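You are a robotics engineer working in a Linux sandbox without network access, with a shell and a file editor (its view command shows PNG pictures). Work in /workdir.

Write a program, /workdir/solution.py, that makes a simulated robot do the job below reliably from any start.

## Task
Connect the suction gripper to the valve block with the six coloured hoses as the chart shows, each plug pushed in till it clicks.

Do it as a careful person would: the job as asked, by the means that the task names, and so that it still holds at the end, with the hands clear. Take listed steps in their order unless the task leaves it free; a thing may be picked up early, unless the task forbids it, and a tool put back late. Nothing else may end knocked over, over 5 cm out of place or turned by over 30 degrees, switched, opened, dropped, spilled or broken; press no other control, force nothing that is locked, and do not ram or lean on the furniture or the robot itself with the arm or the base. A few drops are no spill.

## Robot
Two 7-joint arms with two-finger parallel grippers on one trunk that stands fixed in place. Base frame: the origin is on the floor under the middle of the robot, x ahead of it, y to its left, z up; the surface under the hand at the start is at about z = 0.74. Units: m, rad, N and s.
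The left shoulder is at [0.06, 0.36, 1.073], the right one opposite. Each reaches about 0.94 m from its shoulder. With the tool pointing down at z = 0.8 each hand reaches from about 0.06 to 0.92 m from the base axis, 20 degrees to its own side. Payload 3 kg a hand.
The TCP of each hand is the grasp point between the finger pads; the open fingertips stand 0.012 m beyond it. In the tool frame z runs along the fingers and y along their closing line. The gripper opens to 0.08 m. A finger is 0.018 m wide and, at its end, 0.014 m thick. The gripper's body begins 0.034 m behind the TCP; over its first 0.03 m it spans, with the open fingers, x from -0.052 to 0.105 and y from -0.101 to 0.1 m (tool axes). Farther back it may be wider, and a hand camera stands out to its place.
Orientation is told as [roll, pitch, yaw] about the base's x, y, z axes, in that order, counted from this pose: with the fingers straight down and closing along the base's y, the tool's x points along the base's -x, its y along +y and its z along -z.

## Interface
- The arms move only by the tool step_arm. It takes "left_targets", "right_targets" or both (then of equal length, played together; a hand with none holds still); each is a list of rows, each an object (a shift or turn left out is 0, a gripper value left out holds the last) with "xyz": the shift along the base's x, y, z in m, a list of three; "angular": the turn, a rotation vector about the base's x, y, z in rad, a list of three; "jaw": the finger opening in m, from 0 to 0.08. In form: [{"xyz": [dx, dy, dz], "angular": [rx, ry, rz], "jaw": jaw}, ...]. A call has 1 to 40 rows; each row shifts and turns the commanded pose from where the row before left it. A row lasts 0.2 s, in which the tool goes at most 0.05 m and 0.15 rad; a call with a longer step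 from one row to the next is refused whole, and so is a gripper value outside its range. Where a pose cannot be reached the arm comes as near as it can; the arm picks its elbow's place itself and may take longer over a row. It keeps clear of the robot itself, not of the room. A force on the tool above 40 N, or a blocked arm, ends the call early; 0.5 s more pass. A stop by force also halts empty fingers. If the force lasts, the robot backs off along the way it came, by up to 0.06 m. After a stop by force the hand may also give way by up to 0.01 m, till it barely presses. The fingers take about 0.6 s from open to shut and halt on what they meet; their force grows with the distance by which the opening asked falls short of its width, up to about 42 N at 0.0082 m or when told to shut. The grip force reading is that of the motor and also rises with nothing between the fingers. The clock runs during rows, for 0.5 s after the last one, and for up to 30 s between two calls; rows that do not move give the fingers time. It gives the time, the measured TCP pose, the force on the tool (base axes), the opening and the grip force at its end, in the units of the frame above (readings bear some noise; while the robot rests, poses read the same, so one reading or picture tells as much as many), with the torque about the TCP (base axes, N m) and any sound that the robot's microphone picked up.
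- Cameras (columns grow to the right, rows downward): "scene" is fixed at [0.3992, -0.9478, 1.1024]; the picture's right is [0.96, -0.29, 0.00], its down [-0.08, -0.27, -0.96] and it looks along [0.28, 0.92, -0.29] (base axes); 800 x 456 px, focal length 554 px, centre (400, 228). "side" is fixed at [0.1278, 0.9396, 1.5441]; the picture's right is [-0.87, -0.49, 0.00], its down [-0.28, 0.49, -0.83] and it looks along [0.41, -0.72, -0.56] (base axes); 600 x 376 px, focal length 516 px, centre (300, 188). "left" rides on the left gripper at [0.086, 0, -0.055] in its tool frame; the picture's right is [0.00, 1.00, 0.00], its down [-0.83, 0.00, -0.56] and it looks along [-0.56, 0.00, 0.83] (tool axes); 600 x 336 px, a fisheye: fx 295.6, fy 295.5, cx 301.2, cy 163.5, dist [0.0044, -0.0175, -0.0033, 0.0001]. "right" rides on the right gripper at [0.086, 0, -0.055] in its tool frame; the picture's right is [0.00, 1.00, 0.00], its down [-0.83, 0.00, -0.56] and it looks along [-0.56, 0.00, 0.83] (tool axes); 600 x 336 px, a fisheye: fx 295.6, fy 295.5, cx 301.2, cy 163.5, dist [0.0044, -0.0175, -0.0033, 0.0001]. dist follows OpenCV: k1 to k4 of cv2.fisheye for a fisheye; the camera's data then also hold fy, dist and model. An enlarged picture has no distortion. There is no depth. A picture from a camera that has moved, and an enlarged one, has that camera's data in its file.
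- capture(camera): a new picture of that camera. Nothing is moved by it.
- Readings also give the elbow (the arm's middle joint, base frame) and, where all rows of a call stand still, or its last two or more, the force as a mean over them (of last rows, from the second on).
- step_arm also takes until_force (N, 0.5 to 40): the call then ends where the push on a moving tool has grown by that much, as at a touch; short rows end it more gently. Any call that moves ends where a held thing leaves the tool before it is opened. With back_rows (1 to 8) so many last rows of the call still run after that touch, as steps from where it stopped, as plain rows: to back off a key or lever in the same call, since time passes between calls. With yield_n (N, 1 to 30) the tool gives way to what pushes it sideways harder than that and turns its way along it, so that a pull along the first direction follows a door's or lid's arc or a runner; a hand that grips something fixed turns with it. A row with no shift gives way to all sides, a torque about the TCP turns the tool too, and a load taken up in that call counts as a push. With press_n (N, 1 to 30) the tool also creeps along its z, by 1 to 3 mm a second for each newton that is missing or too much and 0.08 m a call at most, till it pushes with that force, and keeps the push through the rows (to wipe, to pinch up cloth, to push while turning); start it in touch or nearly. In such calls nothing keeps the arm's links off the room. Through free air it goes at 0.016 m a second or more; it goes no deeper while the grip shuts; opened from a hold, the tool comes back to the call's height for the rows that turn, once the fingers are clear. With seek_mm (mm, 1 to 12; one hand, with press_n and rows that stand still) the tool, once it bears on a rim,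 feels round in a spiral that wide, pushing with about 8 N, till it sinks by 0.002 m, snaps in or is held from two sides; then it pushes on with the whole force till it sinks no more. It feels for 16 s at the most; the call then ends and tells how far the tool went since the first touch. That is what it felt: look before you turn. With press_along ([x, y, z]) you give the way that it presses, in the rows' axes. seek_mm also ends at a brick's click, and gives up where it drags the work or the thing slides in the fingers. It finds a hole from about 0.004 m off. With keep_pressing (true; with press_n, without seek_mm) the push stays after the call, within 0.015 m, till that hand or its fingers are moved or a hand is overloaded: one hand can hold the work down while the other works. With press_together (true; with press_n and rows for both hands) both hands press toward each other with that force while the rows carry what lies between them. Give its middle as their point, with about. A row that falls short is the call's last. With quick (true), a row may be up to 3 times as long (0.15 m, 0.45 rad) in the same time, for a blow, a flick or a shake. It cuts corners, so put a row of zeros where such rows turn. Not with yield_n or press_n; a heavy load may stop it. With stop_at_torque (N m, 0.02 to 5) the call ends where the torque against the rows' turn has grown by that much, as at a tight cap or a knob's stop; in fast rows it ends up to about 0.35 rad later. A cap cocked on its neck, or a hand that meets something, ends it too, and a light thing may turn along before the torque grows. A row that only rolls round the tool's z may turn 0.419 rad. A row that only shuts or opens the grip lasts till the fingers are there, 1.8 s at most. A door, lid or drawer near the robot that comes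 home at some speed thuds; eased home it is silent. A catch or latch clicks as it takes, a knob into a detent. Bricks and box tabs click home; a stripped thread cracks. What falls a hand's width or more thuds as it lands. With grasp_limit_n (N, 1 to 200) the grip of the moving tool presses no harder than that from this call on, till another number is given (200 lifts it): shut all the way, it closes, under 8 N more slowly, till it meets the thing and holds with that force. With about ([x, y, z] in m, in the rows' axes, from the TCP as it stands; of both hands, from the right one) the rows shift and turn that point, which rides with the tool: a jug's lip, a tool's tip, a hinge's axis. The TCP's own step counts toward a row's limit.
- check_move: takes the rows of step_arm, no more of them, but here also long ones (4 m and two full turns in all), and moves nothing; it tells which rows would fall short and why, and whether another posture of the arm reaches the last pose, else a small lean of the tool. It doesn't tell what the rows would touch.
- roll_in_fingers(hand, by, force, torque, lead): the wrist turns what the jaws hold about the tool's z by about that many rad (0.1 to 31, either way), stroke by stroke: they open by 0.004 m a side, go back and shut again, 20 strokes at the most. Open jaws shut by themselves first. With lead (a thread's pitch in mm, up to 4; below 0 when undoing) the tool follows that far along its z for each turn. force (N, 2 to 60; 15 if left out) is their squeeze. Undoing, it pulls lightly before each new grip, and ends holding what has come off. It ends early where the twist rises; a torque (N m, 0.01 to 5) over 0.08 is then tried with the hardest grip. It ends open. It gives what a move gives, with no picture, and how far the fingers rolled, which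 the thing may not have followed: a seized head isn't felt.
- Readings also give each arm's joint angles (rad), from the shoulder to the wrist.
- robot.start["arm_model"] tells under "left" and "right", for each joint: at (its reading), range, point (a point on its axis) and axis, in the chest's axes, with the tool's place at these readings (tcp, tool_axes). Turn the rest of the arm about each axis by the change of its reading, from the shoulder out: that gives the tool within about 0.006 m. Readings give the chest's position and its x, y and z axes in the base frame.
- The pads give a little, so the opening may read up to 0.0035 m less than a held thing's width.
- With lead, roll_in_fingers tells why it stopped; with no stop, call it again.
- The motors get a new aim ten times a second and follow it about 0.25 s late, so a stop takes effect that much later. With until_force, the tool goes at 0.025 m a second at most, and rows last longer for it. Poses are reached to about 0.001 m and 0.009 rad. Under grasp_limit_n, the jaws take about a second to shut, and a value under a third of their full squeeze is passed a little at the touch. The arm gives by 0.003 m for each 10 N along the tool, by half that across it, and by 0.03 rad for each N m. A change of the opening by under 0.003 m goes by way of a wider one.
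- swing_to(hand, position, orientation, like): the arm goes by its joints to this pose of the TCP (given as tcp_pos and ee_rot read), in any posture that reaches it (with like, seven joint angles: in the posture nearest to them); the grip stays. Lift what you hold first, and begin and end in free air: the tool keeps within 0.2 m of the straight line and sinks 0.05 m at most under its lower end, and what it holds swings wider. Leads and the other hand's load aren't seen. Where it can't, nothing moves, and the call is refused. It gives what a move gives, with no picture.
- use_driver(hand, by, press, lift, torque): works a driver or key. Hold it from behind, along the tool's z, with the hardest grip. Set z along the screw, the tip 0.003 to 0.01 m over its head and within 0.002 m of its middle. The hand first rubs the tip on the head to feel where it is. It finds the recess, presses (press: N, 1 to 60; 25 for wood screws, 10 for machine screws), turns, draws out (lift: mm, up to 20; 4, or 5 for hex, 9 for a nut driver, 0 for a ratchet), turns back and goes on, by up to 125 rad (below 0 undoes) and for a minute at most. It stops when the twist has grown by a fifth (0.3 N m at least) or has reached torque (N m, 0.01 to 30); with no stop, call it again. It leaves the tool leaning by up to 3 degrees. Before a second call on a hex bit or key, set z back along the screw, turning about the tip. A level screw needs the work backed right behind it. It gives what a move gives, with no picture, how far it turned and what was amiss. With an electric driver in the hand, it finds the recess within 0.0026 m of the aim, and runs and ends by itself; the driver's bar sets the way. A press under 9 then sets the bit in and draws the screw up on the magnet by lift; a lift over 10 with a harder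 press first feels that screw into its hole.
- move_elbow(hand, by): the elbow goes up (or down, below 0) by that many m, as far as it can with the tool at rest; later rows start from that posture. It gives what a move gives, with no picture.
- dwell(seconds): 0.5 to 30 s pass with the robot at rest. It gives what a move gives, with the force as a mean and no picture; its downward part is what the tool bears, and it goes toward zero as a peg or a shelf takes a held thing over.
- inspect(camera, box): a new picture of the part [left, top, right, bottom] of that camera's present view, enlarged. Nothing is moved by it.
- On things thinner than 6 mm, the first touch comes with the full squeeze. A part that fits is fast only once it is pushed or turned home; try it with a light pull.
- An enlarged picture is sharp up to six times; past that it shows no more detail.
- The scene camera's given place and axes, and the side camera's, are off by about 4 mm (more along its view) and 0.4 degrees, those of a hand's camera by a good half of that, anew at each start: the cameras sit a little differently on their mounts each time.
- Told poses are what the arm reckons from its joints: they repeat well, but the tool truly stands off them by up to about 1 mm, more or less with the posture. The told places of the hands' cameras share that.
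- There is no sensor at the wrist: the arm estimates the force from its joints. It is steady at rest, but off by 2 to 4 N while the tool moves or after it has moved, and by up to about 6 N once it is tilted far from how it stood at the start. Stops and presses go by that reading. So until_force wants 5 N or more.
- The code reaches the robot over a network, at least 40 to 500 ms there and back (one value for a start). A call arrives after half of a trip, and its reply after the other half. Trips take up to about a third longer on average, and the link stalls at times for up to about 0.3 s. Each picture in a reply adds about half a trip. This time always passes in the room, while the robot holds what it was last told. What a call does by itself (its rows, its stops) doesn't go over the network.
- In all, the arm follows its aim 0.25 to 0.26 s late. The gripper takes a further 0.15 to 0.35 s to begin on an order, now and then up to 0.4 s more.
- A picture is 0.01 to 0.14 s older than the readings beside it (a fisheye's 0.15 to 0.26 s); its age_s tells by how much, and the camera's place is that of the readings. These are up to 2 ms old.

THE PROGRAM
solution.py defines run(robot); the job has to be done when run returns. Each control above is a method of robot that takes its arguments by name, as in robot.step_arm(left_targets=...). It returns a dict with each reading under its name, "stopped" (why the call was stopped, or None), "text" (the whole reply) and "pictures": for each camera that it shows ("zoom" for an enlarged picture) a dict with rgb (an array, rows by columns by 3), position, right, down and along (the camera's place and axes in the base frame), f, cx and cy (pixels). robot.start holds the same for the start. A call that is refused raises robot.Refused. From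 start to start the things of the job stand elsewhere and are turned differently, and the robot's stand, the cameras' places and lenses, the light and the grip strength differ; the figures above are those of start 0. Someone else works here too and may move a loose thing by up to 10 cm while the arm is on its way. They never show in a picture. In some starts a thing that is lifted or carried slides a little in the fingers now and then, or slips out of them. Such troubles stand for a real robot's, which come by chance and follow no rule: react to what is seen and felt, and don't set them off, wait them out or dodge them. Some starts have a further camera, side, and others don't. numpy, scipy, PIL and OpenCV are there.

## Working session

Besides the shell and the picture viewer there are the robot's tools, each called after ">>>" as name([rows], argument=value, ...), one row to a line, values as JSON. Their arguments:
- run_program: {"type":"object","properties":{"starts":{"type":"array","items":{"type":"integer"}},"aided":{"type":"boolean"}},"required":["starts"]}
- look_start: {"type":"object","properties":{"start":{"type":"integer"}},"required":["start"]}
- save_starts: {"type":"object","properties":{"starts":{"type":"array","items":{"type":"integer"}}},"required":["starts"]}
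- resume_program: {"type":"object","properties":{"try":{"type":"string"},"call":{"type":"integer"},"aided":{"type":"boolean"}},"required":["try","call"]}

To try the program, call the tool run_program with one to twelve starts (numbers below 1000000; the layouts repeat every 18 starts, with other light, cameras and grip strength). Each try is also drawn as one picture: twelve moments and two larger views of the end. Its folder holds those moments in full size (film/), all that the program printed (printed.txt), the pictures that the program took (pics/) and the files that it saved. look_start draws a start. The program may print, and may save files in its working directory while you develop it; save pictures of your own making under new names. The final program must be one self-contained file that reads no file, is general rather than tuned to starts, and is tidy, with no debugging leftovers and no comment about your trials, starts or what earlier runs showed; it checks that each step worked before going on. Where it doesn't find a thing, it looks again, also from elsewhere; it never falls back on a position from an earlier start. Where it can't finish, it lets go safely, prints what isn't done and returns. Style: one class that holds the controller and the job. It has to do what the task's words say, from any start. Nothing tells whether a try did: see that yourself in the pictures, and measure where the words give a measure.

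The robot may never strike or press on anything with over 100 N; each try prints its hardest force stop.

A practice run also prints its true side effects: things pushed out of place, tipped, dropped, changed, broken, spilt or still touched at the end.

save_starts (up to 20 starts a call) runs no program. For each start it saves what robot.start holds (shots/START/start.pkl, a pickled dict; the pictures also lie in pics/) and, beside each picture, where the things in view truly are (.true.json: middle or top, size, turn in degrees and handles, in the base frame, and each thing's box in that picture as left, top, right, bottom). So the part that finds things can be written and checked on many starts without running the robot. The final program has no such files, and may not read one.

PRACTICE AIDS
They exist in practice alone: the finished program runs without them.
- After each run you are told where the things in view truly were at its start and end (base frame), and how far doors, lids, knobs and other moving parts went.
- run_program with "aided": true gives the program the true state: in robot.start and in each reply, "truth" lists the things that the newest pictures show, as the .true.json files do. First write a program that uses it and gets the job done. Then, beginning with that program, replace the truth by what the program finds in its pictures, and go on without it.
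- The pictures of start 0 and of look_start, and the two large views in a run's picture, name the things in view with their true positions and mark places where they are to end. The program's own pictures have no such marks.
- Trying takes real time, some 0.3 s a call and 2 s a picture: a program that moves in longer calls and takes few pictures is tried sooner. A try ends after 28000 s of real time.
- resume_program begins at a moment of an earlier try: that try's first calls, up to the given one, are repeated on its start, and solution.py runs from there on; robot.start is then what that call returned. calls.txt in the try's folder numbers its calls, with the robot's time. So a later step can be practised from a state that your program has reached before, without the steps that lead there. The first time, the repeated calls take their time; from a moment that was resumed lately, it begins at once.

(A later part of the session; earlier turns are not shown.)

>>> run_program(starts=[0,2,9,1])

```text
start 0: the program ran to its end; ended at 690 s after 324 calls; force stops 0; side effects: none; picture: runs/010_start0/film.png
truly, at the start (base frame, m): blue hose middle [0.671, -0.115, 0.743]; blue hose plug middle [0.652, 0.196, 0.747], turned -176.0 degrees; blue hose plug middle [0.692, -0.426, 0.747], turned -170.0 degrees; red hose middle [0.569, 0.025, 0.743]; red hose plug middle [0.572, 0.337, 0.747], turned 179.0 degrees; red hose plug middle [0.566, -0.286, 0.747], turned 179.0 degrees; yellow hose middle [0.693, -0.051, 0.743]; yellow hose plug middle [0.685, 0.261, 0.747], turned -179.0 degrees; yellow hose plug middle [0.72, -0.361, 0.747], turned -170.0 degrees; green hose middle [0.615, -0.155, 0.744]; green hose plug middle [0.602, 0.156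, 0.747], turned -177.0 degrees; green hose plug middle [0.623, -0.466, 0.747], turned -178.0 degrees; black hose middle [0.735, -0.095, 0.743]; black hose plug middle [0.74, 0.217, 0.747], turned 179.0 degrees; black hose plug middle [0.73, -0.406, 0.747], turned 179.0 degrees; orange hose middle [0.631, 0.024, 0.743]
truly, at the end (base frame, m): blue hose middle [0.672, -0.002, 0.76]; blue hose plug middle [0.764, 0.25, 0.776], turned 91.0 degrees; blue hose plug middle [0.764, -0.236, 0.775], turned -91.0 degrees; red hose middle [0.627, 0.027, 0.759]; red hose plug middle [0.764, 0.212, 0.776], turned 90.0 degrees; red hose plug middle [0.764, -0.16, 0.776], turned -91.0 degrees; yellow hose middle [0.67, -0.066, 0.755]; yellow hose plug middle [0.764, 0.174, 0.776], turned 91.0 degrees; yellow hose plug middle [0.764, -0.312, 0.776], turned -91.0 degrees; green hose middle [0.622, -0.029, 0.753]; green hose plug middle [0.764, 0.136, 0.776], turned 90.0 degrees; green hose plug middle [0.764, -0.198, 0.776], turned -90.0 degrees; black hose middle [0.661, -0.116, 0.754]; black hose plug middle [0.764, 0.098, 0.776], turned 91.0 degrees; black hose plug middle [0.764, -0.35, 0.776], turned -90.0 degrees; orange hose middle [0.634, -0.076, 0.757]
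All six hoses are connected.
clock 690.2 wall 1561

start 2: the program ran to its end; ended at 950 s after 397 calls; force stops 0; side effects: red hose a is still touched; picture: runs/010_start2/film.png
truly, at the start (base frame, m): blue hose middle [0.667, -0.11, 0.745]; blue hose plug middle [0.657, 0.202, 0.747], turned -176.0 degrees; blue hose plug middle [0.669, -0.421, 0.747], turned 180.0 degrees; red hose middle [0.567, 0.019, 0.743]; red hose plug middle [0.574, 0.331, 0.747], turned 175.0 degrees; red hose plug middle [0.563, -0.293, 0.747], turned 179.0 degrees; yellow hose middle [0.723, 0.08, 0.743]; yellow hose plug middle [0.741, 0.39, 0.747], turned 176.0 degrees; yellow hose plug middle [0.69, -0.23, 0.747], turned 176.0 degrees; green hose middle [0.601, -0.056, 0.746]; green hose plug middle [0.675, 0.243, 0.749], turned 158.0 degrees; green hose plug middle [0.582, -0.365, 0.747], turned -180.0 degrees; black hose middle [0.752, -0.117, 0.744]; black hose plug middle [0.682, 0.182, 0.747], turned -156.0 degrees; black hose plug middle [0.763, -0.426, 0.747], turned -177.0 degrees; orange hose middle [0.702, 0.081, 0.746]
truly, at the end (base frame, m): blue hose middle [0.667, 0.004, 0.771]; blue hose plug middle [0.764, 0.249, 0.776], turned 91.0 degrees; blue hose plug middle [0.763, -0.236, 0.776], turned -92.0 degrees; red hose middle [0.578, 0.166, 0.765]; red hose plug middle [0.599, 0.468, 0.826], turned 176.0 degrees; red hose plug middle [0.558, -0.142, 0.747], turned 178.0 degrees; yellow hose middle [0.665, -0.067, 0.756]; yellow hose plug middle [0.764, 0.173, 0.776], turned 91.0 degrees; yellow hose plug middle [0.763, -0.312, 0.776], turned -92.0 degrees; green hose middle [0.623, -0.016, 0.759]; green hose plug middle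 [0.764, 0.136, 0.776], turned -90.0 degrees; green hose plug middle [0.764, -0.198, 0.776], turned 90.0 degrees; black hose middle [0.66, -0.132, 0.757]; black hose plug middle [0.763, 0.098, 0.777], turned 89.0 degrees; black hose plug middle [0.764, -0.35, 0.776], turned -90.0 degrees; orange hose middle [0.64, -0.066, 0.761]
TIME CAP ['red']
clock 950.3 wall 2102

start 9: the program ran to its end; ended at 951 s after 434 calls; force stops 0; side effects: none; picture: runs/010_start9/film.png
truly, at the start (base frame, m): blue hose middle [0.646, -0.125, 0.743]; blue hose plug middle [0.646, 0.187, 0.747], turned -180.0 degrees; blue hose plug middle [0.646, -0.436, 0.747], turned -180.0 degrees; red hose middle [0.544, -0.065, 0.743]; red hose plug middle [0.547, 0.246, 0.747], turned 179.0 degrees; red hose plug middle [0.54, -0.377, 0.747], turned 179.0 degrees; yellow hose middle [0.683, 0.095, 0.743]; yellow hose plug middle [0.673, 0.407, 0.747], turned -178.0 degrees; yellow hose plug middle [0.692, -0.216, 0.747], turned -178.0 degrees; green hose middle [0.586, -0.122, 0.743]; green hose plug middle [0.585, 0.189, 0.747], turned -180.0 degrees; green hose plug middle [0.587, -0.434, 0.747], turned -180.0 degrees; black hose middle [0.865, -0.112, 0.743]; black hose plug middle [0.881, 0.199, 0.747], turned 177.0 degrees; black hose plug middle [0.848, -0.423, 0.747], turned 177.0 degrees; orange hose middle [0.632, -0.03, 0.743]
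truly, at the end (base frame, m): blue hose middle [0.667, 0.008, 0.754]; blue hose plug middle [0.764, 0.25, 0.776], turned 91.0 degrees; blue hose plug middle [0.764, -0.236, 0.776], turned -90.0 degrees; red hose middle [0.628, 0.026, 0.756]; red hose plug middle [0.764, 0.212, 0.776], turned 90.0 degrees; red hose plug middle [0.764, -0.16, 0.776], turned -90.0 degrees; yellow hose middle [0.67, -0.069, 0.754]; yellow hose plug middle [0.764, 0.174, 0.776], turned 91.0 degrees; yellow hose plug middle [0.764, -0.312, 0.776], turned -91.0 degrees; green hose middle [0.622, -0.034, 0.755]; green hose plug middle [0.764, 0.136, 0.776], turned 91.0 degrees; green hose plug middle [0.764, -0.198, 0.776], turned -90.0 degrees; black hose middle [0.865, -0.112, 0.743]; black hose plug middle [0.881, 0.199, 0.747], turned 177.0 degrees; black hose plug middle [0.848, -0.423, 0.747], turned 177.0 degrees; orange hose middle [0.622, -0.107, 0.756]
TIME CAP ['black']
clock 950.6 wall 1819

start 1: the program ran to its end; ended at 951 s after 411 calls; force stops 0; side effects: black hose b is still touched; picture: runs/010_start1/film.png
truly, at the start (base frame, m): blue hose middle [0.691, -0.191, 0.744]; blue hose plug middle [0.759, 0.11, 0.747], turned 163.0 degrees; blue hose plug middle [0.676, -0.5, 0.747], turned -179.0 degrees; red hose middle [0.551, -0.178, 0.743]; red hose plug middle [0.539, 0.134, 0.747], turned -178.0 degrees; red hose plug middle [0.563, -0.489, 0.747], turned -178.0 degrees; yellow hose middle [0.738, -0.075, 0.743]; yellow hose plug middle [0.695, 0.23, 0.747], turned -179.0 degrees; yellow hose plug middle [0.744, -0.377, 0.747], turned 165.0 degrees; green hose middle [0.606, -0.21, 0.743]; green hose plug middle [0.591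, 0.102, 0.747], turned -177.0 degrees; green hose plug middle [0.621, -0.521, 0.747], turned -177.0 degrees; black hose middle [0.715, -0.224, 0.744]; black hose plug middle [0.763, 0.078, 0.747], turned 158.0 degrees; black hose plug middle [0.709, -0.534, 0.747], turned 178.0 degrees; orange hose middle [0.645, -0.035, 0.743]
truly, at the end (base frame, m): blue hose middle [0.669, -0.101, 0.758]; blue hose plug middle [0.764, 0.149, 0.776], turned 92.0 degrees; blue hose plug middle [0.764, -0.336, 0.776], turned -91.0 degrees; red hose middle [0.629, -0.072, 0.758]; red hose plug middle [0.764, 0.112, 0.776], turned 90.0 degrees; red hose plug middle [0.764, -0.26, 0.776], turned -90.0 degrees; yellow hose middle [0.674, -0.161, 0.763]; yellow hose plug middle [0.764, 0.073, 0.776], turned 91.0 degrees; yellow hose plug middle [0.764, -0.412, 0.776], turned -91.0 degrees; green hose middle [0.64, -0.162, 0.757]; green hose plug middle [0.764, 0.036, 0.776], turned 90.0 degrees; green hose plug middle [0.763, -0.298, 0.776], turned -90.0 degrees; black hose middle [0.643, -0.224, 0.777]; black hose plug middle [0.764, -0.002, 0.776], turned 90.0 degrees; black hose plug middle [0.739, -0.452, 0.842], turned -90.0 degrees; orange hose middle [0.642, -0.183, 0.754]
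TIME CAP ['black']
clock 950.5 wall 2296
```

```bash
cd /workdir && W=170 ./hl 010 0
```

```text
16 NEXT black call 15 m001
16 take r: black plug [.73 -.418 .753 -1.609 0.] d=-.014 jaw=.025 c=1.73 > rp d=-.014 c=1.73 1.54 m002
36 laying r: ([.655, -.563, .773, -1.571, 0. ,])
54 take r: black READY [.654 -.537 .755 -1.586 .26] c=.00 > rR c=.00 1.47 m004
69 drawing [.665 -.571 .835 -1.672 .26] .82
73 drawing [.669 -.614 .835 -1.66 .26] .83
73 take l: black READY [.725 .009 .755 1.508 .26] c=.00 > lR c=.00 1.38 m006 | IN l | IN r
123 NEXT yellow call 61 m007
123 take l: yellow plug [.684 .283 .756 1.603 -.8] d=-.014 c=2.13 > lp c=2.38 1.47 m008
143 laying l: ([.635, .422, .781, 1.691, -.8 ,])
162 take l: yellow READY [.636 .407 .755 1.618 .26] c=.00 > lR c=.00 1.24 m010
177 drawing [.639 .535 .835 1.662 .26] 1.01
182 drawing [.639 .561 .835 1.571 .26] 3.8
182 take r: yellow SHALLOW [.686 -.049 .757 -1.439 .1] c=.30 > rS c=.30 1.43 m012 | IN r | IN l
232 NEXT blue call 109 m013
232 take l: blue hose [.65 .131 .752 1.533 0.] d=.060 c=2.54
244 close l None None m014
249 take r: blue plug [.695 -.441 .753 -1.413 0.] d=-.014 c=3.23 > rp d=-.014 c=1.73 1.59 m016
264 laying r: ([.655, -.563, .773, -1.571, 0. ,])
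282 take r: blue READY [.655 -.538 .755 -1.553 .26] c=1.50 > rS c=.30 1.5 m018
298 drawing [.656 -.659 .835 -1.571 .1] 3.8
302 drawing None inf
308 drawing None inf
308 Trying again: the plugs of the blue hose could not be got at.
308 put_down
308 laying r: ([.655, -.54 , .777, -1.571, .1 ,])
326 NEXT green call 151 m021
326 take r: green READY [.622 -.455 .755 -1.551 .26] c=1.50 > rS c=1.80 1.48 m022
345 drawing [.618 -.483 .835 -1.544 .1] 1.12
349 drawing [.616 -.519 .835 -1.554 .1] 1.12
352 drawing [.614 -.555 .835 -1.556 .1] .87
356 drawing [.613 -.59 .835 -1.552 .1] 1.92
356 take l: green READY [.603 .035 .755 1.505 .26] jaw=.024 c=1.50 > lR c=1.66 1.48 m026 | IN r | IN l
407 NEXT orange call 190 m027
407 take l: orange READY [.646 .321 .755 1.468 .26] c=.00 > lR c=.00 1.5 m028
424 drawing [.637 .354 .835 1.513 .26] 1.53
428 drawing [.636 .516 .835 1.55 .26] 1.36
433 drawing [.635 .556 .835 1.527 .26] 2.63
433 take r: orange SHALLOW [.608 -.07 .757 -1.657 .1] c=1.80 > rS c=1.80 1.58 m031 | IN r | IN l
482 NEXT blue call 226 m032
482 take r: blue READY [.654 -.539 .755 -1.638 .26] c=1.50 > rS c=1.80 1.49 m033
499 drawing [.654 -.659 .835 -1.571 .1] 3.8
504 drawing None inf
504 take l: blue plug [.664 -.072 .756 -1.569 0.] c=1.98 > lh d=.042 c=2.43 1.58 m035
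519 laying l: ([.635, .289, .772, -1.571, 0. ,]), r: ([.635, -.241, .82 , -1.571, .1 ,])
536 drawing [.635 -.296 .835 -1.569 .1] .82
536 take l: blue READY [.636 .329 .755 1.482 .26] c=.00
543 close l None 1.47 m037
548 drawing [.635 -.296 .835 -1.569 .1] .82
552 drawing [.636 -.346 .835 -1.573 .1] .82
557 drawing [.635 -.392 .835 -1.569 .1] .82
561 take l: blue READY [.623 .191 .755 1.678 .26] c=1.50 > lR c=.00 1.42 m042 | IN r | IN l
612 NEXT red call 285 m043
612 take l: red READY [.571 .326 .755 1.553 .26] c=1.50 > lR c=1.50 1.51 m044
627 drawing [.595 .352 .835 1.522 .26] .82
631 drawing [.597 .389 .835 1.521 .26] .82
635 drawing [.598 .427 .835 1.515 .26] .9
638 drawing [.599 .464 .835 1.508 .26] 1.79
638 take r: red READY [.562 -.16 .755 -1.558 .26] c=1.50 > rR c=1.50 1.52 m048 | IN l | IN r
682 check_ports
690 END wall 1561
```

```bash
cd /workdir && W=170 ./hl 010 2
```

```text
20 NEXT black call 15 m001
20 take r: black plug [.762 -.417 .754 1.622 .2] c=1.78 > rp c=1.68 1.44 m002
40 MISSED r None
45 take r: black plug [.763 -.417 .754 1.644 .2] c=3.28 > rp c=1.68 1.45 m004
62 MISSED r None
67 take r: black plug [.764 -.437 .753 1.621 0.] d=-.014 c=1.73 > rp c=1.68 1.5 m006
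83 MISSED r None
88 take r: black hose [.764 -.106 .754 -1.595 .2] d=.318 jaw=.017 c=4.56 > rh d=.311 c=4.50 m008
106 MISSED r None
111 take r: black plug [.764 -.438 .753 1.623 0.] d=-.014 c=3.23 > rp c=1.68 1.49 m010
126 MISSED r None
131 take r: black plug [.763 -.417 .754 1.644 .2] c=4.78 > rp c=1.68 1.46 m012
146 MISSED r None
152 take r: black hose [.764 -.106 .754 -1.558 .2] d=.318 jaw=.017 c=6.06 > rh d=.311 c=4.50 m014
169 MISSED r None
174 take r: black plug [.763 -.418 .754 1.645 .2] c=6.28 > rp c=1.68 1.45 m016
191 MISSED r None
196 take r: black plug [.763 -.437 .753 1.628 0.] d=-.014 c=4.73 > rp c=1.68 1.46 m018
213 MISSED r None
226 take r: black plug [.764 -.436 .753 1.635 0.] d=-.014 c=6.23 > rp c=1.68 1.49 m021
242 MISSED r None
251 Trying again: the plugs of the black hose could not be got at.
251 put_down
257 NEXT yellow call 123 m023
257 take l: yellow READY [.74 .381 .755 1.489 .26] c=.00 > lR c=.00 1.21 m024
279 drawing [.705 .52 .835 1.576 .26] .94
285 drawing [.705 .56 .835 1.571 .26] 3.8
285 take r: yellow READY [.712 -.068 .755 -1.609 .26] c=.00 > rR c=.00 1.43 m026 | IN l | IN r
339 NEXT orange call 156 m027
339 take l: orange hose [.608 .318 .752 1.908 0.] d=.042 jaw=.017 c=1.97 > lh d=.042 c=1.97 m028
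360 laying l: ([.635, .288, .773, 1.571, 0. ,])
379 take l: orange READY [.635 .321 .755 1.381 .26] c=.00 > lR c=.00 1.37 m030
396 drawing [.644 .478 .835 1.664 .26] 1.0
401 drawing [.648 .522 .835 1.667 .26] 1.16
406 drawing [.648 .561 .835 1.626 .26] 2.88
406 take r: orange SHALLOW [.691 -.063 .757 -1.235 .1] c=.30 > rS c=.30 1.55 m033 | IN r
[the right tool went since the first touch: [.0064, .0, .0001], stopped in row 3 (right hand): it sank and bears again, or is held from two sides; the commanded pose is now the measured one] | IN l
466 NEXT green call 206 m034
466 take r: green READY [.569 -.359 .755 -1.581 .26] c=1.50 > rR c=1.50 1.46 m035
486 drawing [.605 -.675 .835 -1.575 .26] 1.03
493 drawing None inf
493 take l: green hose [.613 -.208 .754 1.321 -.2] d=.132 jaw=.014 c=2.88 > lh d=.132 c=2.88 m037
509 laying l: ([.635, .198, .774, 1.571, -.2 ,]), r: ([.635, -.25 , .82 , -1.571, .26 ,])
531 drawing [.632 -.282 .835 -1.563 .26] .82
536 drawing [.627 -.316 .835 -1.557 .26] .82
541 drawing [.622 -.352 .835 -1.554 .26] .82
546 take l: green READY [.614 .238 .755 1.562 .26] c=1.50 > lR c=1.50 1.4 m042 | IN l | IN r
601 NEXT blue call 262 m043
601 take r: blue plug [.673 -.423 .754 -1.536 -.2] d=-.014 c=1.83 > rR c=.00 1.6 m044
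620 drawing [.672 -.66 .835 -1.571 .26] 3.8
626 drawing None inf
626 take l: blue hose [.604 -.199 .752 -1.432 0.] d=.126 jaw=.015 c=2.73 > lh d=.126 c=2.73 m046
643 laying l: ([.635, .204, .773, -1.571, 0. ,]), r: ([.635, -.249, .82 , -1.571, .26 ,])
665 drawing [.63 -.288 .835 -1.558 .26] .82
665 take l: blue READY [.631 .336 .755 1.279 .26] c=.00 > lR c=.00 1.47 m048 | IN l | IN r
718 NEXT black call 308 m049
718 take r: black hose [.801 -.452 .752 1.781 0.] d=.042 jaw=.017 c=1.97 > rh d=.042 c=1.97 m050
735 laying r: ([.635, -.389, .772, 1.571, 0. ,])
[heard: thud]
755 take r: black READY [.628 -.45 .755 -2.198 .26] c=1.50 > rR c=.00 1.44 m052
771 drawing [.625 -.66 .835 -1.571 .26] 3.8
771 take l: black hose [.694 -.044 .752 -1.255 0.] d=.168 jaw=.017 c=3.11 > lh d=.150 c=2.95 m053
787 laying l: ([.635, .18 , .773, -1.571, 0. ,]), r: ([.635, -.251, .82 , -1.571, .26 ,])
805 drawing [.641 -.305 .835 -1.587 .26] .82
805 take l: black READY [.653 .32 .755 1.481 .26] c=.00
812 close l None 1.12 m055
817 drawing [.641 -.305 .835 -1.587 .26] .82
822 drawing [.642 -.357 .835 -1.575 .26] .82
827 drawing [.642 -.405 .835 -1.569 .26] .82
827 take l: black READY [.638 .22 .755 1.642 .26] c=.00 > lR c=.00 1.16 m059 | IN l
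[the left tool went since the first touch: [.0029, .0018, .0021], stopped in row 3 (left hand): it sank and bears again, or is held from two sides; the commanded pose is now the measured one]
[the left tool went since the first touch: [.0062, .0013, .0012], stopped in row 3 (left hand): it sank and bears again, or is held from two sides; the commanded pose is now the measured one] | IN r
[the right tool went since the first touch: [.012, -.0003, .0018], stopped in row 3 (right hand): it sank and bears again, or is held from two sides; the commanded pose is now the measured one]
916 NEXT red call 380 m060
916 take l: red READY [.572 .318 .755 1.501 .26] c=1.50 > lR c=1.50 1.39 m061
933 drawing [.594 .346 .835 1.519 .26] .82
938 drawing [.594 .384 .835 1.51 .26] .82
942 drawing [.596 .422 .835 1.505 .26] .82
947 drawing [.598 .459 .835 1.505 .26] .85
950 END wall 2102
```

```bash
cd /workdir && W=260 ./hl 010 2 20 110 -a
```

```text
20 #13 l n=10 [.5014, .1996, 1.0357] [.002, -.003, .0] err [.3 .1 .7] F [.7, .9, -.4] w .08 J [.3 -.2 0. 2.4 0. .9 .3]
20 #13 r n=10 [.5018, -.3, 1.0349] [.0, -.003, .003] err [.7 .5 -.1] F [-.1, -1.3, .5] w .08 J [.2 -.3 -.1 2.5 -0. .9 .2]
20 ends red {'l': (([.573, .329]), 2.51), 'r': (([.563, -.29]), 2.55)}
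20 ends orange {'l': (([.609, .37]), 2.45), 'r': (([.863, -.14]), .0)}
20 ends yellow {'l': (([.741, .391]), 2.13), 'r': (([.689, -.228]), 2.11)}
20 ends green {'l': (([.675, .242]), 2.48), 'r': (([.582, -.363]), 2.5)}
20 ends blue {'l': (([.655, .2]), 2.01), 'r': (([.669, -.421]), 2.47)}
20 ends black {'l': (([.683, .178]), 2.32), 'r': (([.763, -.425]), 2.52)}
20 NEXT black call 15 m001_next
20 take {'r': 'black plug [.762 -.417 .754 1.622 .2] d=.009 jaw=.026 c=1.78'}
32 #16 r n=23 [.7618, -.4171, .8141] [.003, -.197, 1.621] err [-.3 0. -.2] F [.0, -.5, 1.4] w .0261 J [-.1 .8 -0. 1.5 .3 .9 -1.9]
32 close r black plug [.764 -.413 .753 1.606 0.] d=.009 jaw=.026 c=1.68 1.44 m002_close
34 #18 r n=3 [.7645, -.4131, .7928] [-.002, .002, 1.611] err [.3 0. -0.] F [-1.1, -.5, 1.0] w .0261 J [0. .9 -.1 1.5 .2 .8 -1.8]
36 #19 r n=3 [.7644, -.413, .7724] [-.002, .002, 1.611] err [.2 .1 -.4] F [.3, -.5, -.3] w .0261 J [0. .9 -.1 1.5 .2 .7 -1.8]
38 #20 r n=12 {'until_force': 8} [.7646, -.4124, .7651] [-.003, .0, 1.611] err [.4 .7 12.3] F [.4, -1.0, 2.2] w .0261 J [0. .9 -.1 1.5 .2 .7 -1.8]
[touch]
40 #21 r n=3 [.7639, -.4129, .8252] [-.003, .002, 1.611] err [-.7 -.5 .1] F [.4, .0, .1] w .0261 J [0. .8 -.1 1.5 .1 .8 -1.8]
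40 MISSED r None
45 #22 l n=22 [.5012, .1996, 1.0357] [.002, -.003, .0] err [.1 .1 .7] F [1.0, .6, -1.0] w .08 J [.3 -.2 0. 2.4 0. .9 .3]
45 #22 r n=22 [.5, -.301, 1.0354] [.0, .0, -.004] err [-1.1 -.5 .4] F [.1, .0, 1.6] w .08 J [.4 -.3 -.2 2.5 -.1 1. .2]
45 ends black {'l': (([.683, .178]), 2.32), 'r': (([.764, -.425]), 2.45)}
45 m003_map
45 take {'r': 'black plug [.763 -.417 .754 1.644 .2] d=.009 jaw=.026 c=3.28'}
53 #25 r n=23 [.7626, -.4181, .8136] [.002, -.199, 1.641] err [-.5 -1. -.7] F [1.5, -1.5, 1.6] w .0259 J [-0. .8 -.1 1.5 .4 .9 -2.]
53 close r black plug [.764 -.413 .753 1.606 0.] d=.009 jaw=.026 c=1.68 1.45 m004_close
55 #27 r n=3 [.7631, -.413, .7922] [.005, .0, 1.6] err [-.8 -.4 -.6] F [.2, -.3, .8] w .0259 J [.1 .9 -.2 1.5 .3 .8 -1.8]
57 #28 r n=3 [.7628, -.4135, .7724] [.005, .0, 1.599] err [-1.1 -.9 -.4] F [.4, -.7, .9] w .0259 J [.1 .9 -.2 1.5 .3 .8 -1.8]
58 #29 r n=2 [.7644, -.4126, .7727] [-.003, .002, 1.609] err [.5 0. -.1] F [.8, -.3, 1.7] w .0259 J [.1 .9 -.2 1.5 .3 .8 -1.8]
60 #30 r n=12 {'until_force': 8} [.7649, -.4122, .7652] [-.003, .0, 1.609] err [1. .4 12.4] F [-.1, -.8, 2.2] w .0259 J [.1 .9 -.2 1.5 .3 .7 -1.8]
[touch]
62 #31 r n=3 [.7645, -.412, .8248] [-.003, .002, 1.608] err [-.4 .2 -.4] F [1.2, .8, .3] w .0259 J [.1 .8 -.2 1.5 .2 .8 -1.8]
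62 MISSED r None
67 #32 l n=22 [.5011, .1995, 1.0358] [.002, -.003, .0] err [0. -0. .8] F [.6, 1.6, 1.3] w .08 J [.3 -.2 0. 2.4 0. .9 .3]
67 #32 r n=22 [.5002, -.3011, 1.0353] [.002, .0, .002] err [-.9 -.6 .3] F [.7, -.5, 1.5] w .0798 J [.5 -.3 -.4 2.5 -.1 1. .2]
67 ends black {'l': (([.683, .178]), 2.35), 'r': (([.763, -.423]), 2.39)}
67 m005_map
67 take {'r': 'black plug [.764 -.437 .753 1.621 0.] d=-.014 jaw=.026 c=1.73'}
75 #35 r n=23 [.7631, -.4382, .8125] [-.002, .002, 1.622] err [-.6 -.9 -.3] F [-.2, -.6, -.1] w .0258 J [.1 .8 -.3 1.5 .3 .8 -1.9]
75 close r black plug [.764 -.412 .753 1.609 0.] d=.009 jaw=.026 c=1.68 1.5 m006_close
77 #37 r n=2 [.7632, -.4126, .7923] [-.002, .002, 1.615] err [-.9 -.5 -.5] F [.1, -.6, .6] w .0258 J [.1 .9 -.3 1.5 .3 .8 -1.8]
78 #38 r n=3 [.7631, -.4124, .772] [-.002, .002, 1.613] err [-1. -.3 -.8] F [.2, -.1, 1.9] w .0258 J [.1 .9 -.3 1.5 .3 .8 -1.8]
79 #39 r n=2 [.7641, -.4128, .7731] [.007, -.002, 1.604] err [0. -.7 .3] F [-.5, .4, 1.9] w .0258 J [.1 .9 -.3 1.5 .3 .8 -1.8]
82 #40 r n=12 {'until_force': 8} [.765, -.4122, .7647] [-.004, -.005, 1.607] err [.9 -.1 11.9] F [-1.0, .0, 1.4] w .0258 J [.1 .9 -.2 1.5 .3 .8 -1.8]
[touch]
83 #41 r n=3 [.764, -.4129, .8242] [.005, .002, 1.608] err [-1. -.7 -.5] F [1.0, .0, .2] w .0258 J [.1 .8 -.3 1.5 .3 .8 -1.8]
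83 MISSED r None
88 #42 l n=22 [.5011, .1995, 1.0358] [.002, -.003, .0] err [0. -0. .8] F [.6, .9, 1.8] w .08 J [.3 -.2 0. 2.4 0. .9 .3]
88 #42 r n=22 [.4999, -.3004, 1.0352] [.007, .003, -.001] err [-1.2 .1 .2] F [.1, -1.6, 1.8] w .08 J [.6 -.3 -.4 2.5 -.1 1. .2]
88 ends black {'l': (([.683, .178]), 2.34), 'r': (([.763, -.425]), 2.52)}
88 m007_map
88 take {'r': 'black hose [.764 -.106 .754 -1.595 .2] d=.318 jaw=.017 c=4.56'}
97 #45 l n=23 [.5008, .2204, 1.0353] [.002, -.003, .0] err [-.3 .9 .3] F [.3, -.2, 1.1] w .08 J [.3 -.2 -0. 2.4 -0. .9 .3]
97 #45 r n=23 [.7623, -.1056, .8133] [.01, -.197, -1.592] err [-1.5 .4 -.2] F [.2, -1.7, .3] w .0162 J [.6 1. -.4 1.2 .2 1. 1.9]
97 close r black hose [.768 -.112 .754 -1.52 .2] d=.311 jaw=.017 c=4.50 None m008_close
99 #47 r n=2 [.7672, -.1116, .7935] [.009, -.197, -1.518] err [-1. .7 -0.] F [.7, .4, -.2] w .0162 J [.6 1.1 -.4 1.2 .1 1. 1.9]
100 #48 r n=3 [.7671, -.1117, .7732] [.009, -.197, -1.518] err [-1.1 .6 -.3] F [.0, -.4, .8] w .0162 J [.6 1.1 -.3 1.1 .1 1. 1.9]
101 #49 r n=2 [.7678, -.1126, .7737] [.0, -.196, -1.517] err [-.4 -.3 .2] F [-.7, .4, 1.0] w .0162 J [.6 1.1 -.3 1.1 .1 1. 1.9]
104 #50 r n=12 {'until_force': 8} [.7686, -.1122, .7602] [.002, -.196, -1.517] err [.4 .1 6.7] F [.4, .0, .5] w .0162 J [.6 1.1 -.3 1.1 .2 1. 1.9]
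[touch]
106 #51 r n=3 [.7677, -.1119, .8203] [.0, -.203, -1.524] err [-.9 .3 .1] F [.7, 1.0, 1.7] w .0162 J [.6 1. -.4 1.2 .1 1.1 1.9]
106 MISSED r None
```

```bash
cd /workdir && W=170 ./hl 010 9; echo ------; W=170 ./hl 010 1
```

```text
30 NEXT black call 21 m001
30 take r: black plug [.847 -.434 .756 1.504 0. -.12] d=-.014 c=1.79 > rp d=-.014 c=1.79 1.53 m002
48 MISSED r None
60 take r: black plug [.845 -.415 .757 1.527 .2 -.12] c=1.84 > rp d=-.014 c=1.79 1.58 m005
76 MISSED r None
85 take r: black plug [.844 -.436 .756 1.524 0. -.12] d=-.014 c=3.29 > rp d=-.014 c=1.73 1.5 m007
102 MISSED r None
110 take r: black plug [.845 -.415 .757 1.53 .2 -.12] c=3.34 > rp d=-.014 c=1.79 1.58 m009
126 MISSED r None
135 take r: black plug [.845 -.415 .757 1.531 .2 -.12] c=4.84 > rp d=-.014 c=1.79 1.59 m011
150 MISSED r None
158 take r: black plug [.845 -.415 .757 1.531 .2 -.12] c=6.34 > rp d=-.014 c=1.79 1.6 m013
176 MISSED r None
184 Trying again: the plugs of the black hose could not be got at.
184 put_down
202 NEXT black call 110 m015
202 take r: black plug [.847 -.434 .756 1.507 0. -.12] d=-.014 c=4.79 > rp d=-.014 c=1.73 1.5 m016
220 MISSED r None
232 Trying again: the plugs of the black hose could not be got at.
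232 put_down
250 NEXT black call 135 m019
250 take r: black plug [.847 -.435 .756 1.505 0. -.12] d=-.014 c=6.29 > rp d=-.014 c=1.73 1.44 m020
268 MISSED r None
281 Trying again: the plugs of the black hose could not be got at.
281 put_down
299 NEXT yellow call 160 m023
299 take l: yellow READY [.67 .396 .755 1.615 .26] c=.00 > lR c=.00 1.36 m024
325 drawing [.675 .519 .835 1.596 .26] .88
334 drawing [.675 .555 .835 1.586 .26] 1.06
334 take r: yellow READY [.686 -.071 .755 -1.528 .26] c=.00 > rR c=.00 1.45 m026 | IN l | IN r
397 NEXT blue call 199 m027
397 take r: blue READY [.648 -.423 .755 -1.56 .26] c=.00 > rR c=.00 1.43 m028
420 drawing [.646 -.452 .835 -1.569 .26] 1.12
427 drawing [.645 -.49 .835 -1.57 .26] 1.12
432 drawing [.645 -.575 .835 -1.562 .26] 2.65
432 take l: blue SHALLOW [.646 .099 .757 1.592 .1] c=1.80 > lp d=-.014 c=2.03 1.53 m031
448 laying l: ([.634, .384, .777, 1.571, 0. ,]), r: ([.634, -.198, .82 , -1.571, .26 ,])
465 drawing [.641 -.246 .835 -1.587 .26] .83
470 drawing [.64 -.377 .835 -1.569 .26] 1.17
476 take l: blue hose [.647 .179 .752 1.477 0.] d=.042 jaw=.013 c=3.04
484 close l None None m035
489 take l: blue hose [.647 .179 .752 1.507 0.] d=.042 jaw=.013 c=4.54
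496 close l None None m037
501 take l: blue hose [.647 .18 .752 1.515 0.] d=.042 jaw=.013 c=6.04
508 close l None None m039
520 take l: blue SHALLOW [.648 .209 .757 1.517 .1] c=1.80 > lS c=.30 1.54 m042 | IN l | IN r
582 NEXT orange call 275 m043
582 take r: orange READY [.659 -.327 .755 -1.384 .26] c=.00 > rR c=.00 1.48 m044
605 drawing [.653 -.357 .835 -1.551 .26] .82
612 drawing [.648 -.395 .835 -1.552 .26] .93
618 drawing [.644 -.433 .835 -1.553 .26] 1.12
623 drawing [.641 -.471 .835 -1.557 .26] 1.36
628 take l: orange SHALLOW [.634 .115 .757 1.562 .1] c=1.80 > lS c=.30 1.56 m049 | IN l | IN r
690 NEXT green call 323 m050
690 take l: green READY [.584 .176 .755 1.573 .26] c=1.50 > lR c=1.50 1.47 m051
711 drawing [.597 .202 .835 1.551 .26] .82
719 drawing [.598 .238 .835 1.551 .26] .82
723 drawing [.598 .273 .835 1.55 .26] .82
723 take r: green READY [.586 -.352 .755 -1.561 .26] c=.00
730 close r None 1.42 m054
736 drawing [.598 .274 .835 1.55 .26] .82
740 drawing [.599 .308 .835 1.55 .26] .82
740 take r: green READY [.586 -.317 .755 -1.57 .26] c=.00
748 close r None 1.42 m057
753 drawing [.599 .309 .835 1.549 .26] .82
758 take r: green READY [.587 -.281 .755 -1.579 .26] c=.00
765 close r None 1.42 m060
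770 take r: green READY [.586 -.281 .755 -1.604 .26] c=1.50 > rR c=1.50 1.42 m062 | IN l | IN r
832 NEXT red call 383 m063
832 take l: red READY [.546 .233 .755 1.554 .26] c=1.50 > lR c=1.50 1.51 m064
853 drawing [.582 .258 .835 1.499 .26] .82
861 drawing [.583 .294 .835 1.492 .26] .82
865 drawing [.584 .331 .835 1.485 .26] .82
869 drawing [.586 .368 .835 1.478 .26] .82
873 take r: red READY [.529 -.217 .755 -1.58 .26] c=1.50 > rh d=.048 c=2.39 1.45 m069
889 laying r: ([.634, -.383, .773, -1.571, 0. ,]), l: ([.634, .142, .82 , 1.571, .26 ,])
906 take r: red READY [.636 -.447 .755 -1.453 .26] c=1.50 > rR c=1.50 1.43 m071 | IN l | IN r
950 END wall 1819
------
19 NEXT black call 15 m001
19 take r: black READY [.706 -.526 .754 -1.624 .15] jaw=.025 c=.00 > rR c=.00 1.55 m002
39 drawing [.704 -.761 .835 -1.571 .15] 3.8
46 drawing None inf
52 drawing None inf
52 Trying again: the plugs of the black hose could not be got at.
52 put_down
52 laying r: ([.654, -.582, .774, -1.571, .15 ,])
71 NEXT yellow call 37 m005
71 take l: yellow plug [.694 .216 .753 1.721 0.] d=-.014 c=1.73 > lS c=.30 1.37 m006
93 drawing [.697 .435 .835 1.63 .1] 1.17
99 drawing [.697 .459 .835 1.571 .1] 3.8
104 drawing None inf
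111 drawing None inf
111 Trying again: the plugs of the yellow hose could not be got at.
111 put_down
111 laying l: ([.614, .22 , .778, 1.691, .1 ,])
132 NEXT blue call 62 m010
132 take r: blue plug [.676 -.518 .754 -1.518 -.2] d=-.014 jaw=.022 c=2.13 > rp d=-.014 c=1.99 1.6 m011
152 laying r: ([.674, -.645, .773, -1.571, 0. ,])
171 take r: blue READY [.671 -.624 .755 -1.572 .26] c=.00 > rR c=.00 1.5 m013
187 drawing [.672 -.761 .835 -1.571 .26] 3.8
192 drawing None inf
192 take l: blue plug [.701 -.142 .759 1.446 -.5] d=-.014 jaw=.022 c=2.58
199 close l None 1.58 m015
204 drawing None inf
210 drawing None inf
210 Trying again: the plugs of the blue hose could not be got at.
210 put_down
210 laying r: ([.714, -.542, .775, -1.571, .26 ,])
230 NEXT orange call 102 m018
230 take l: orange READY [.666 .264 .755 1.52 .26] c=.00, r: orange SHALLOW [.628 -.336 .757 -1.626 .1] c=.30 > lR c=.00 1.47 m019 > rS c=.30 1.57 m020 | IN r | IN l
296 NEXT black call 131 m021
296 take r: black READY [.631 -.578 .755 -1.709 .26] c=.00 > rR c=.00 1.49 m022
316 drawing [.633 -.761 .835 -1.571 .26] 3.8
322 drawing None inf
328 drawing None inf
328 Trying again: the plugs of the black hose could not be got at.
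328 put_down
328 laying r: ([.654, -.602, .774, -1.571, .26 ,])
347 NEXT green call 152 m025
347 take l: green SHALLOW [.579 .078 .757 1.318 .1] c=.30, r: green SHALLOW [.619 -.513 .757 -1.559 .1] c=.30
358 close l None 1.52 m026
358 close r None 1.52 m027
364 take r: green READY [.62 -.512 .755 -1.572 .26] c=1.50 > rp d=-.014 c=2.03 1.48 m029
381 laying r: ([.694, -.645, .777, -1.571, 0. ,])
400 take r: green READY [.695 -.621 .755 -1.434 .26] c=.00 > rR c=.00 1.49 m031
414 drawing [.698 -.761 .835 -1.571 .26] 3.8
414 take l: green plug [.551 -.042 .756 -1.561 0.] c=3.48
420 close l None 1.52 m032
426 drawing [.698 -.761 .835 -1.571 .26] 3.8
432 drawing None inf
432 take l: green hose [.585 -.267 .754 -1.401 .2] d=.096 jaw=.014 c=2.66 > lh d=.090 c=2.67 m035
447 laying l: ([.634, .159, .774, -1.571, .2 ,]), r: ([.634, -.327, .82 , -1.571, .26 ,])
467 drawing [.633 -.383 .835 -1.568 .26] .85
467 take l: green READY [.628 .242 .755 1.654 .26] c=.00 > lR c=.00 1.44 m037 | IN l | IN r
519 NEXT blue call 222 m038
519 take r: blue READY [.715 -.545 .755 -1.484 .26] c=.00 > rR c=.00 1.47 m039
536 drawing [.704 -.761 .835 -1.571 .26] 3.8
536 take l: blue hose [.677 -.112 .752 -1.602 0.] d=.179 jaw=.017 c=3.22 > lh d=.162 c=3.05 m040
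551 laying l: ([.654, .107, .772, -1.691, 0. ,]), r: ([.654, -.313, .82 , -1.571, .26 ,])
570 drawing [.655 -.431 .835 -1.574 .26] 1.19
570 take l: blue READY [.687 .255 .755 1.354 .26] c=.00 > lR c=.00 1.46 m042 | IN l | IN r
619 NEXT yellow call 264 m043
619 take l: yellow plug [.565 .225 .753 -.533 0.] c=1.68 > lh d=.042 c=1.97 1.36 m044
635 laying l: ([.634, .187, .772, -1.571, 0. ,])
659 take l: yellow READY [.644 .225 .755 1.017 .26] c=.00 > lR c=.00 1.24 m046
673 drawing [.648 .413 .835 1.654 .26] .89
679 drawing [.648 .452 .835 1.589 .26] 1.15
679 take r: yellow SHALLOW [.664 -.174 .757 -1.393 .1] c=.30 > rS c=.30 1.42 m048 | IN r | IN l
728 NEXT red call 311 m049
728 take l: red READY [.54 .116 .755 1.601 .26] c=1.50 > lR c=1.50 1.47 m050
746 drawing [.588 .141 .835 1.522 .26] .82
750 drawing [.588 .173 .835 1.517 .26] .82
755 drawing [.589 .205 .835 1.515 .26] .82
759 drawing [.59 .238 .835 1.509 .26] .82
763 take r: red READY [.552 -.357 .755 -1.58 .26] c=1.50 > rR c=1.50 1.49 m055 | IN l | IN r
813 NEXT black call 352 m056
813 take r: black READY [.641 -.473 .755 -1.115 .26] c=1.50 > rR c=.00 1.52 m057
828 drawing [.643 -.647 .835 -1.551 .26] 2.85
834 drawing [.643 -.761 .835 -1.571 .26] 3.8
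839 drawing None inf
845 drawing None inf
845 Trying again: the plugs of the black hose could not be got at.
845 put_down
845 laying r: ([.634, -.562, .775, -1.571, .26 ,])
864 NEXT black call 377 m061
864 take r: black READY [.634 -.576 .755 -.669 .26] c=.00 > rR c=.00 1.53 m062
879 drawing [.637 -.761 .835 -1.571 .26] 3.8
879 take l: black plug [.673 -.178 .759 -2.682 -.8] jaw=.025 c=2.38 > lp d=-.014 c=3.48 1.53 m063
896 laying l: ([.634, .243, .777, -1.691, -.5 ,]), r: ([.634, -.339, .82 , -1.571, .26 ,])
915 drawing [.63 -.399 .835 -1.561 .26] .82
915 take l: black READY [.633 .225 .755 1.281 .26] c=.00 > lR c=.00 1.51 m065 | IN l | IN r
950 END wall 2296
```

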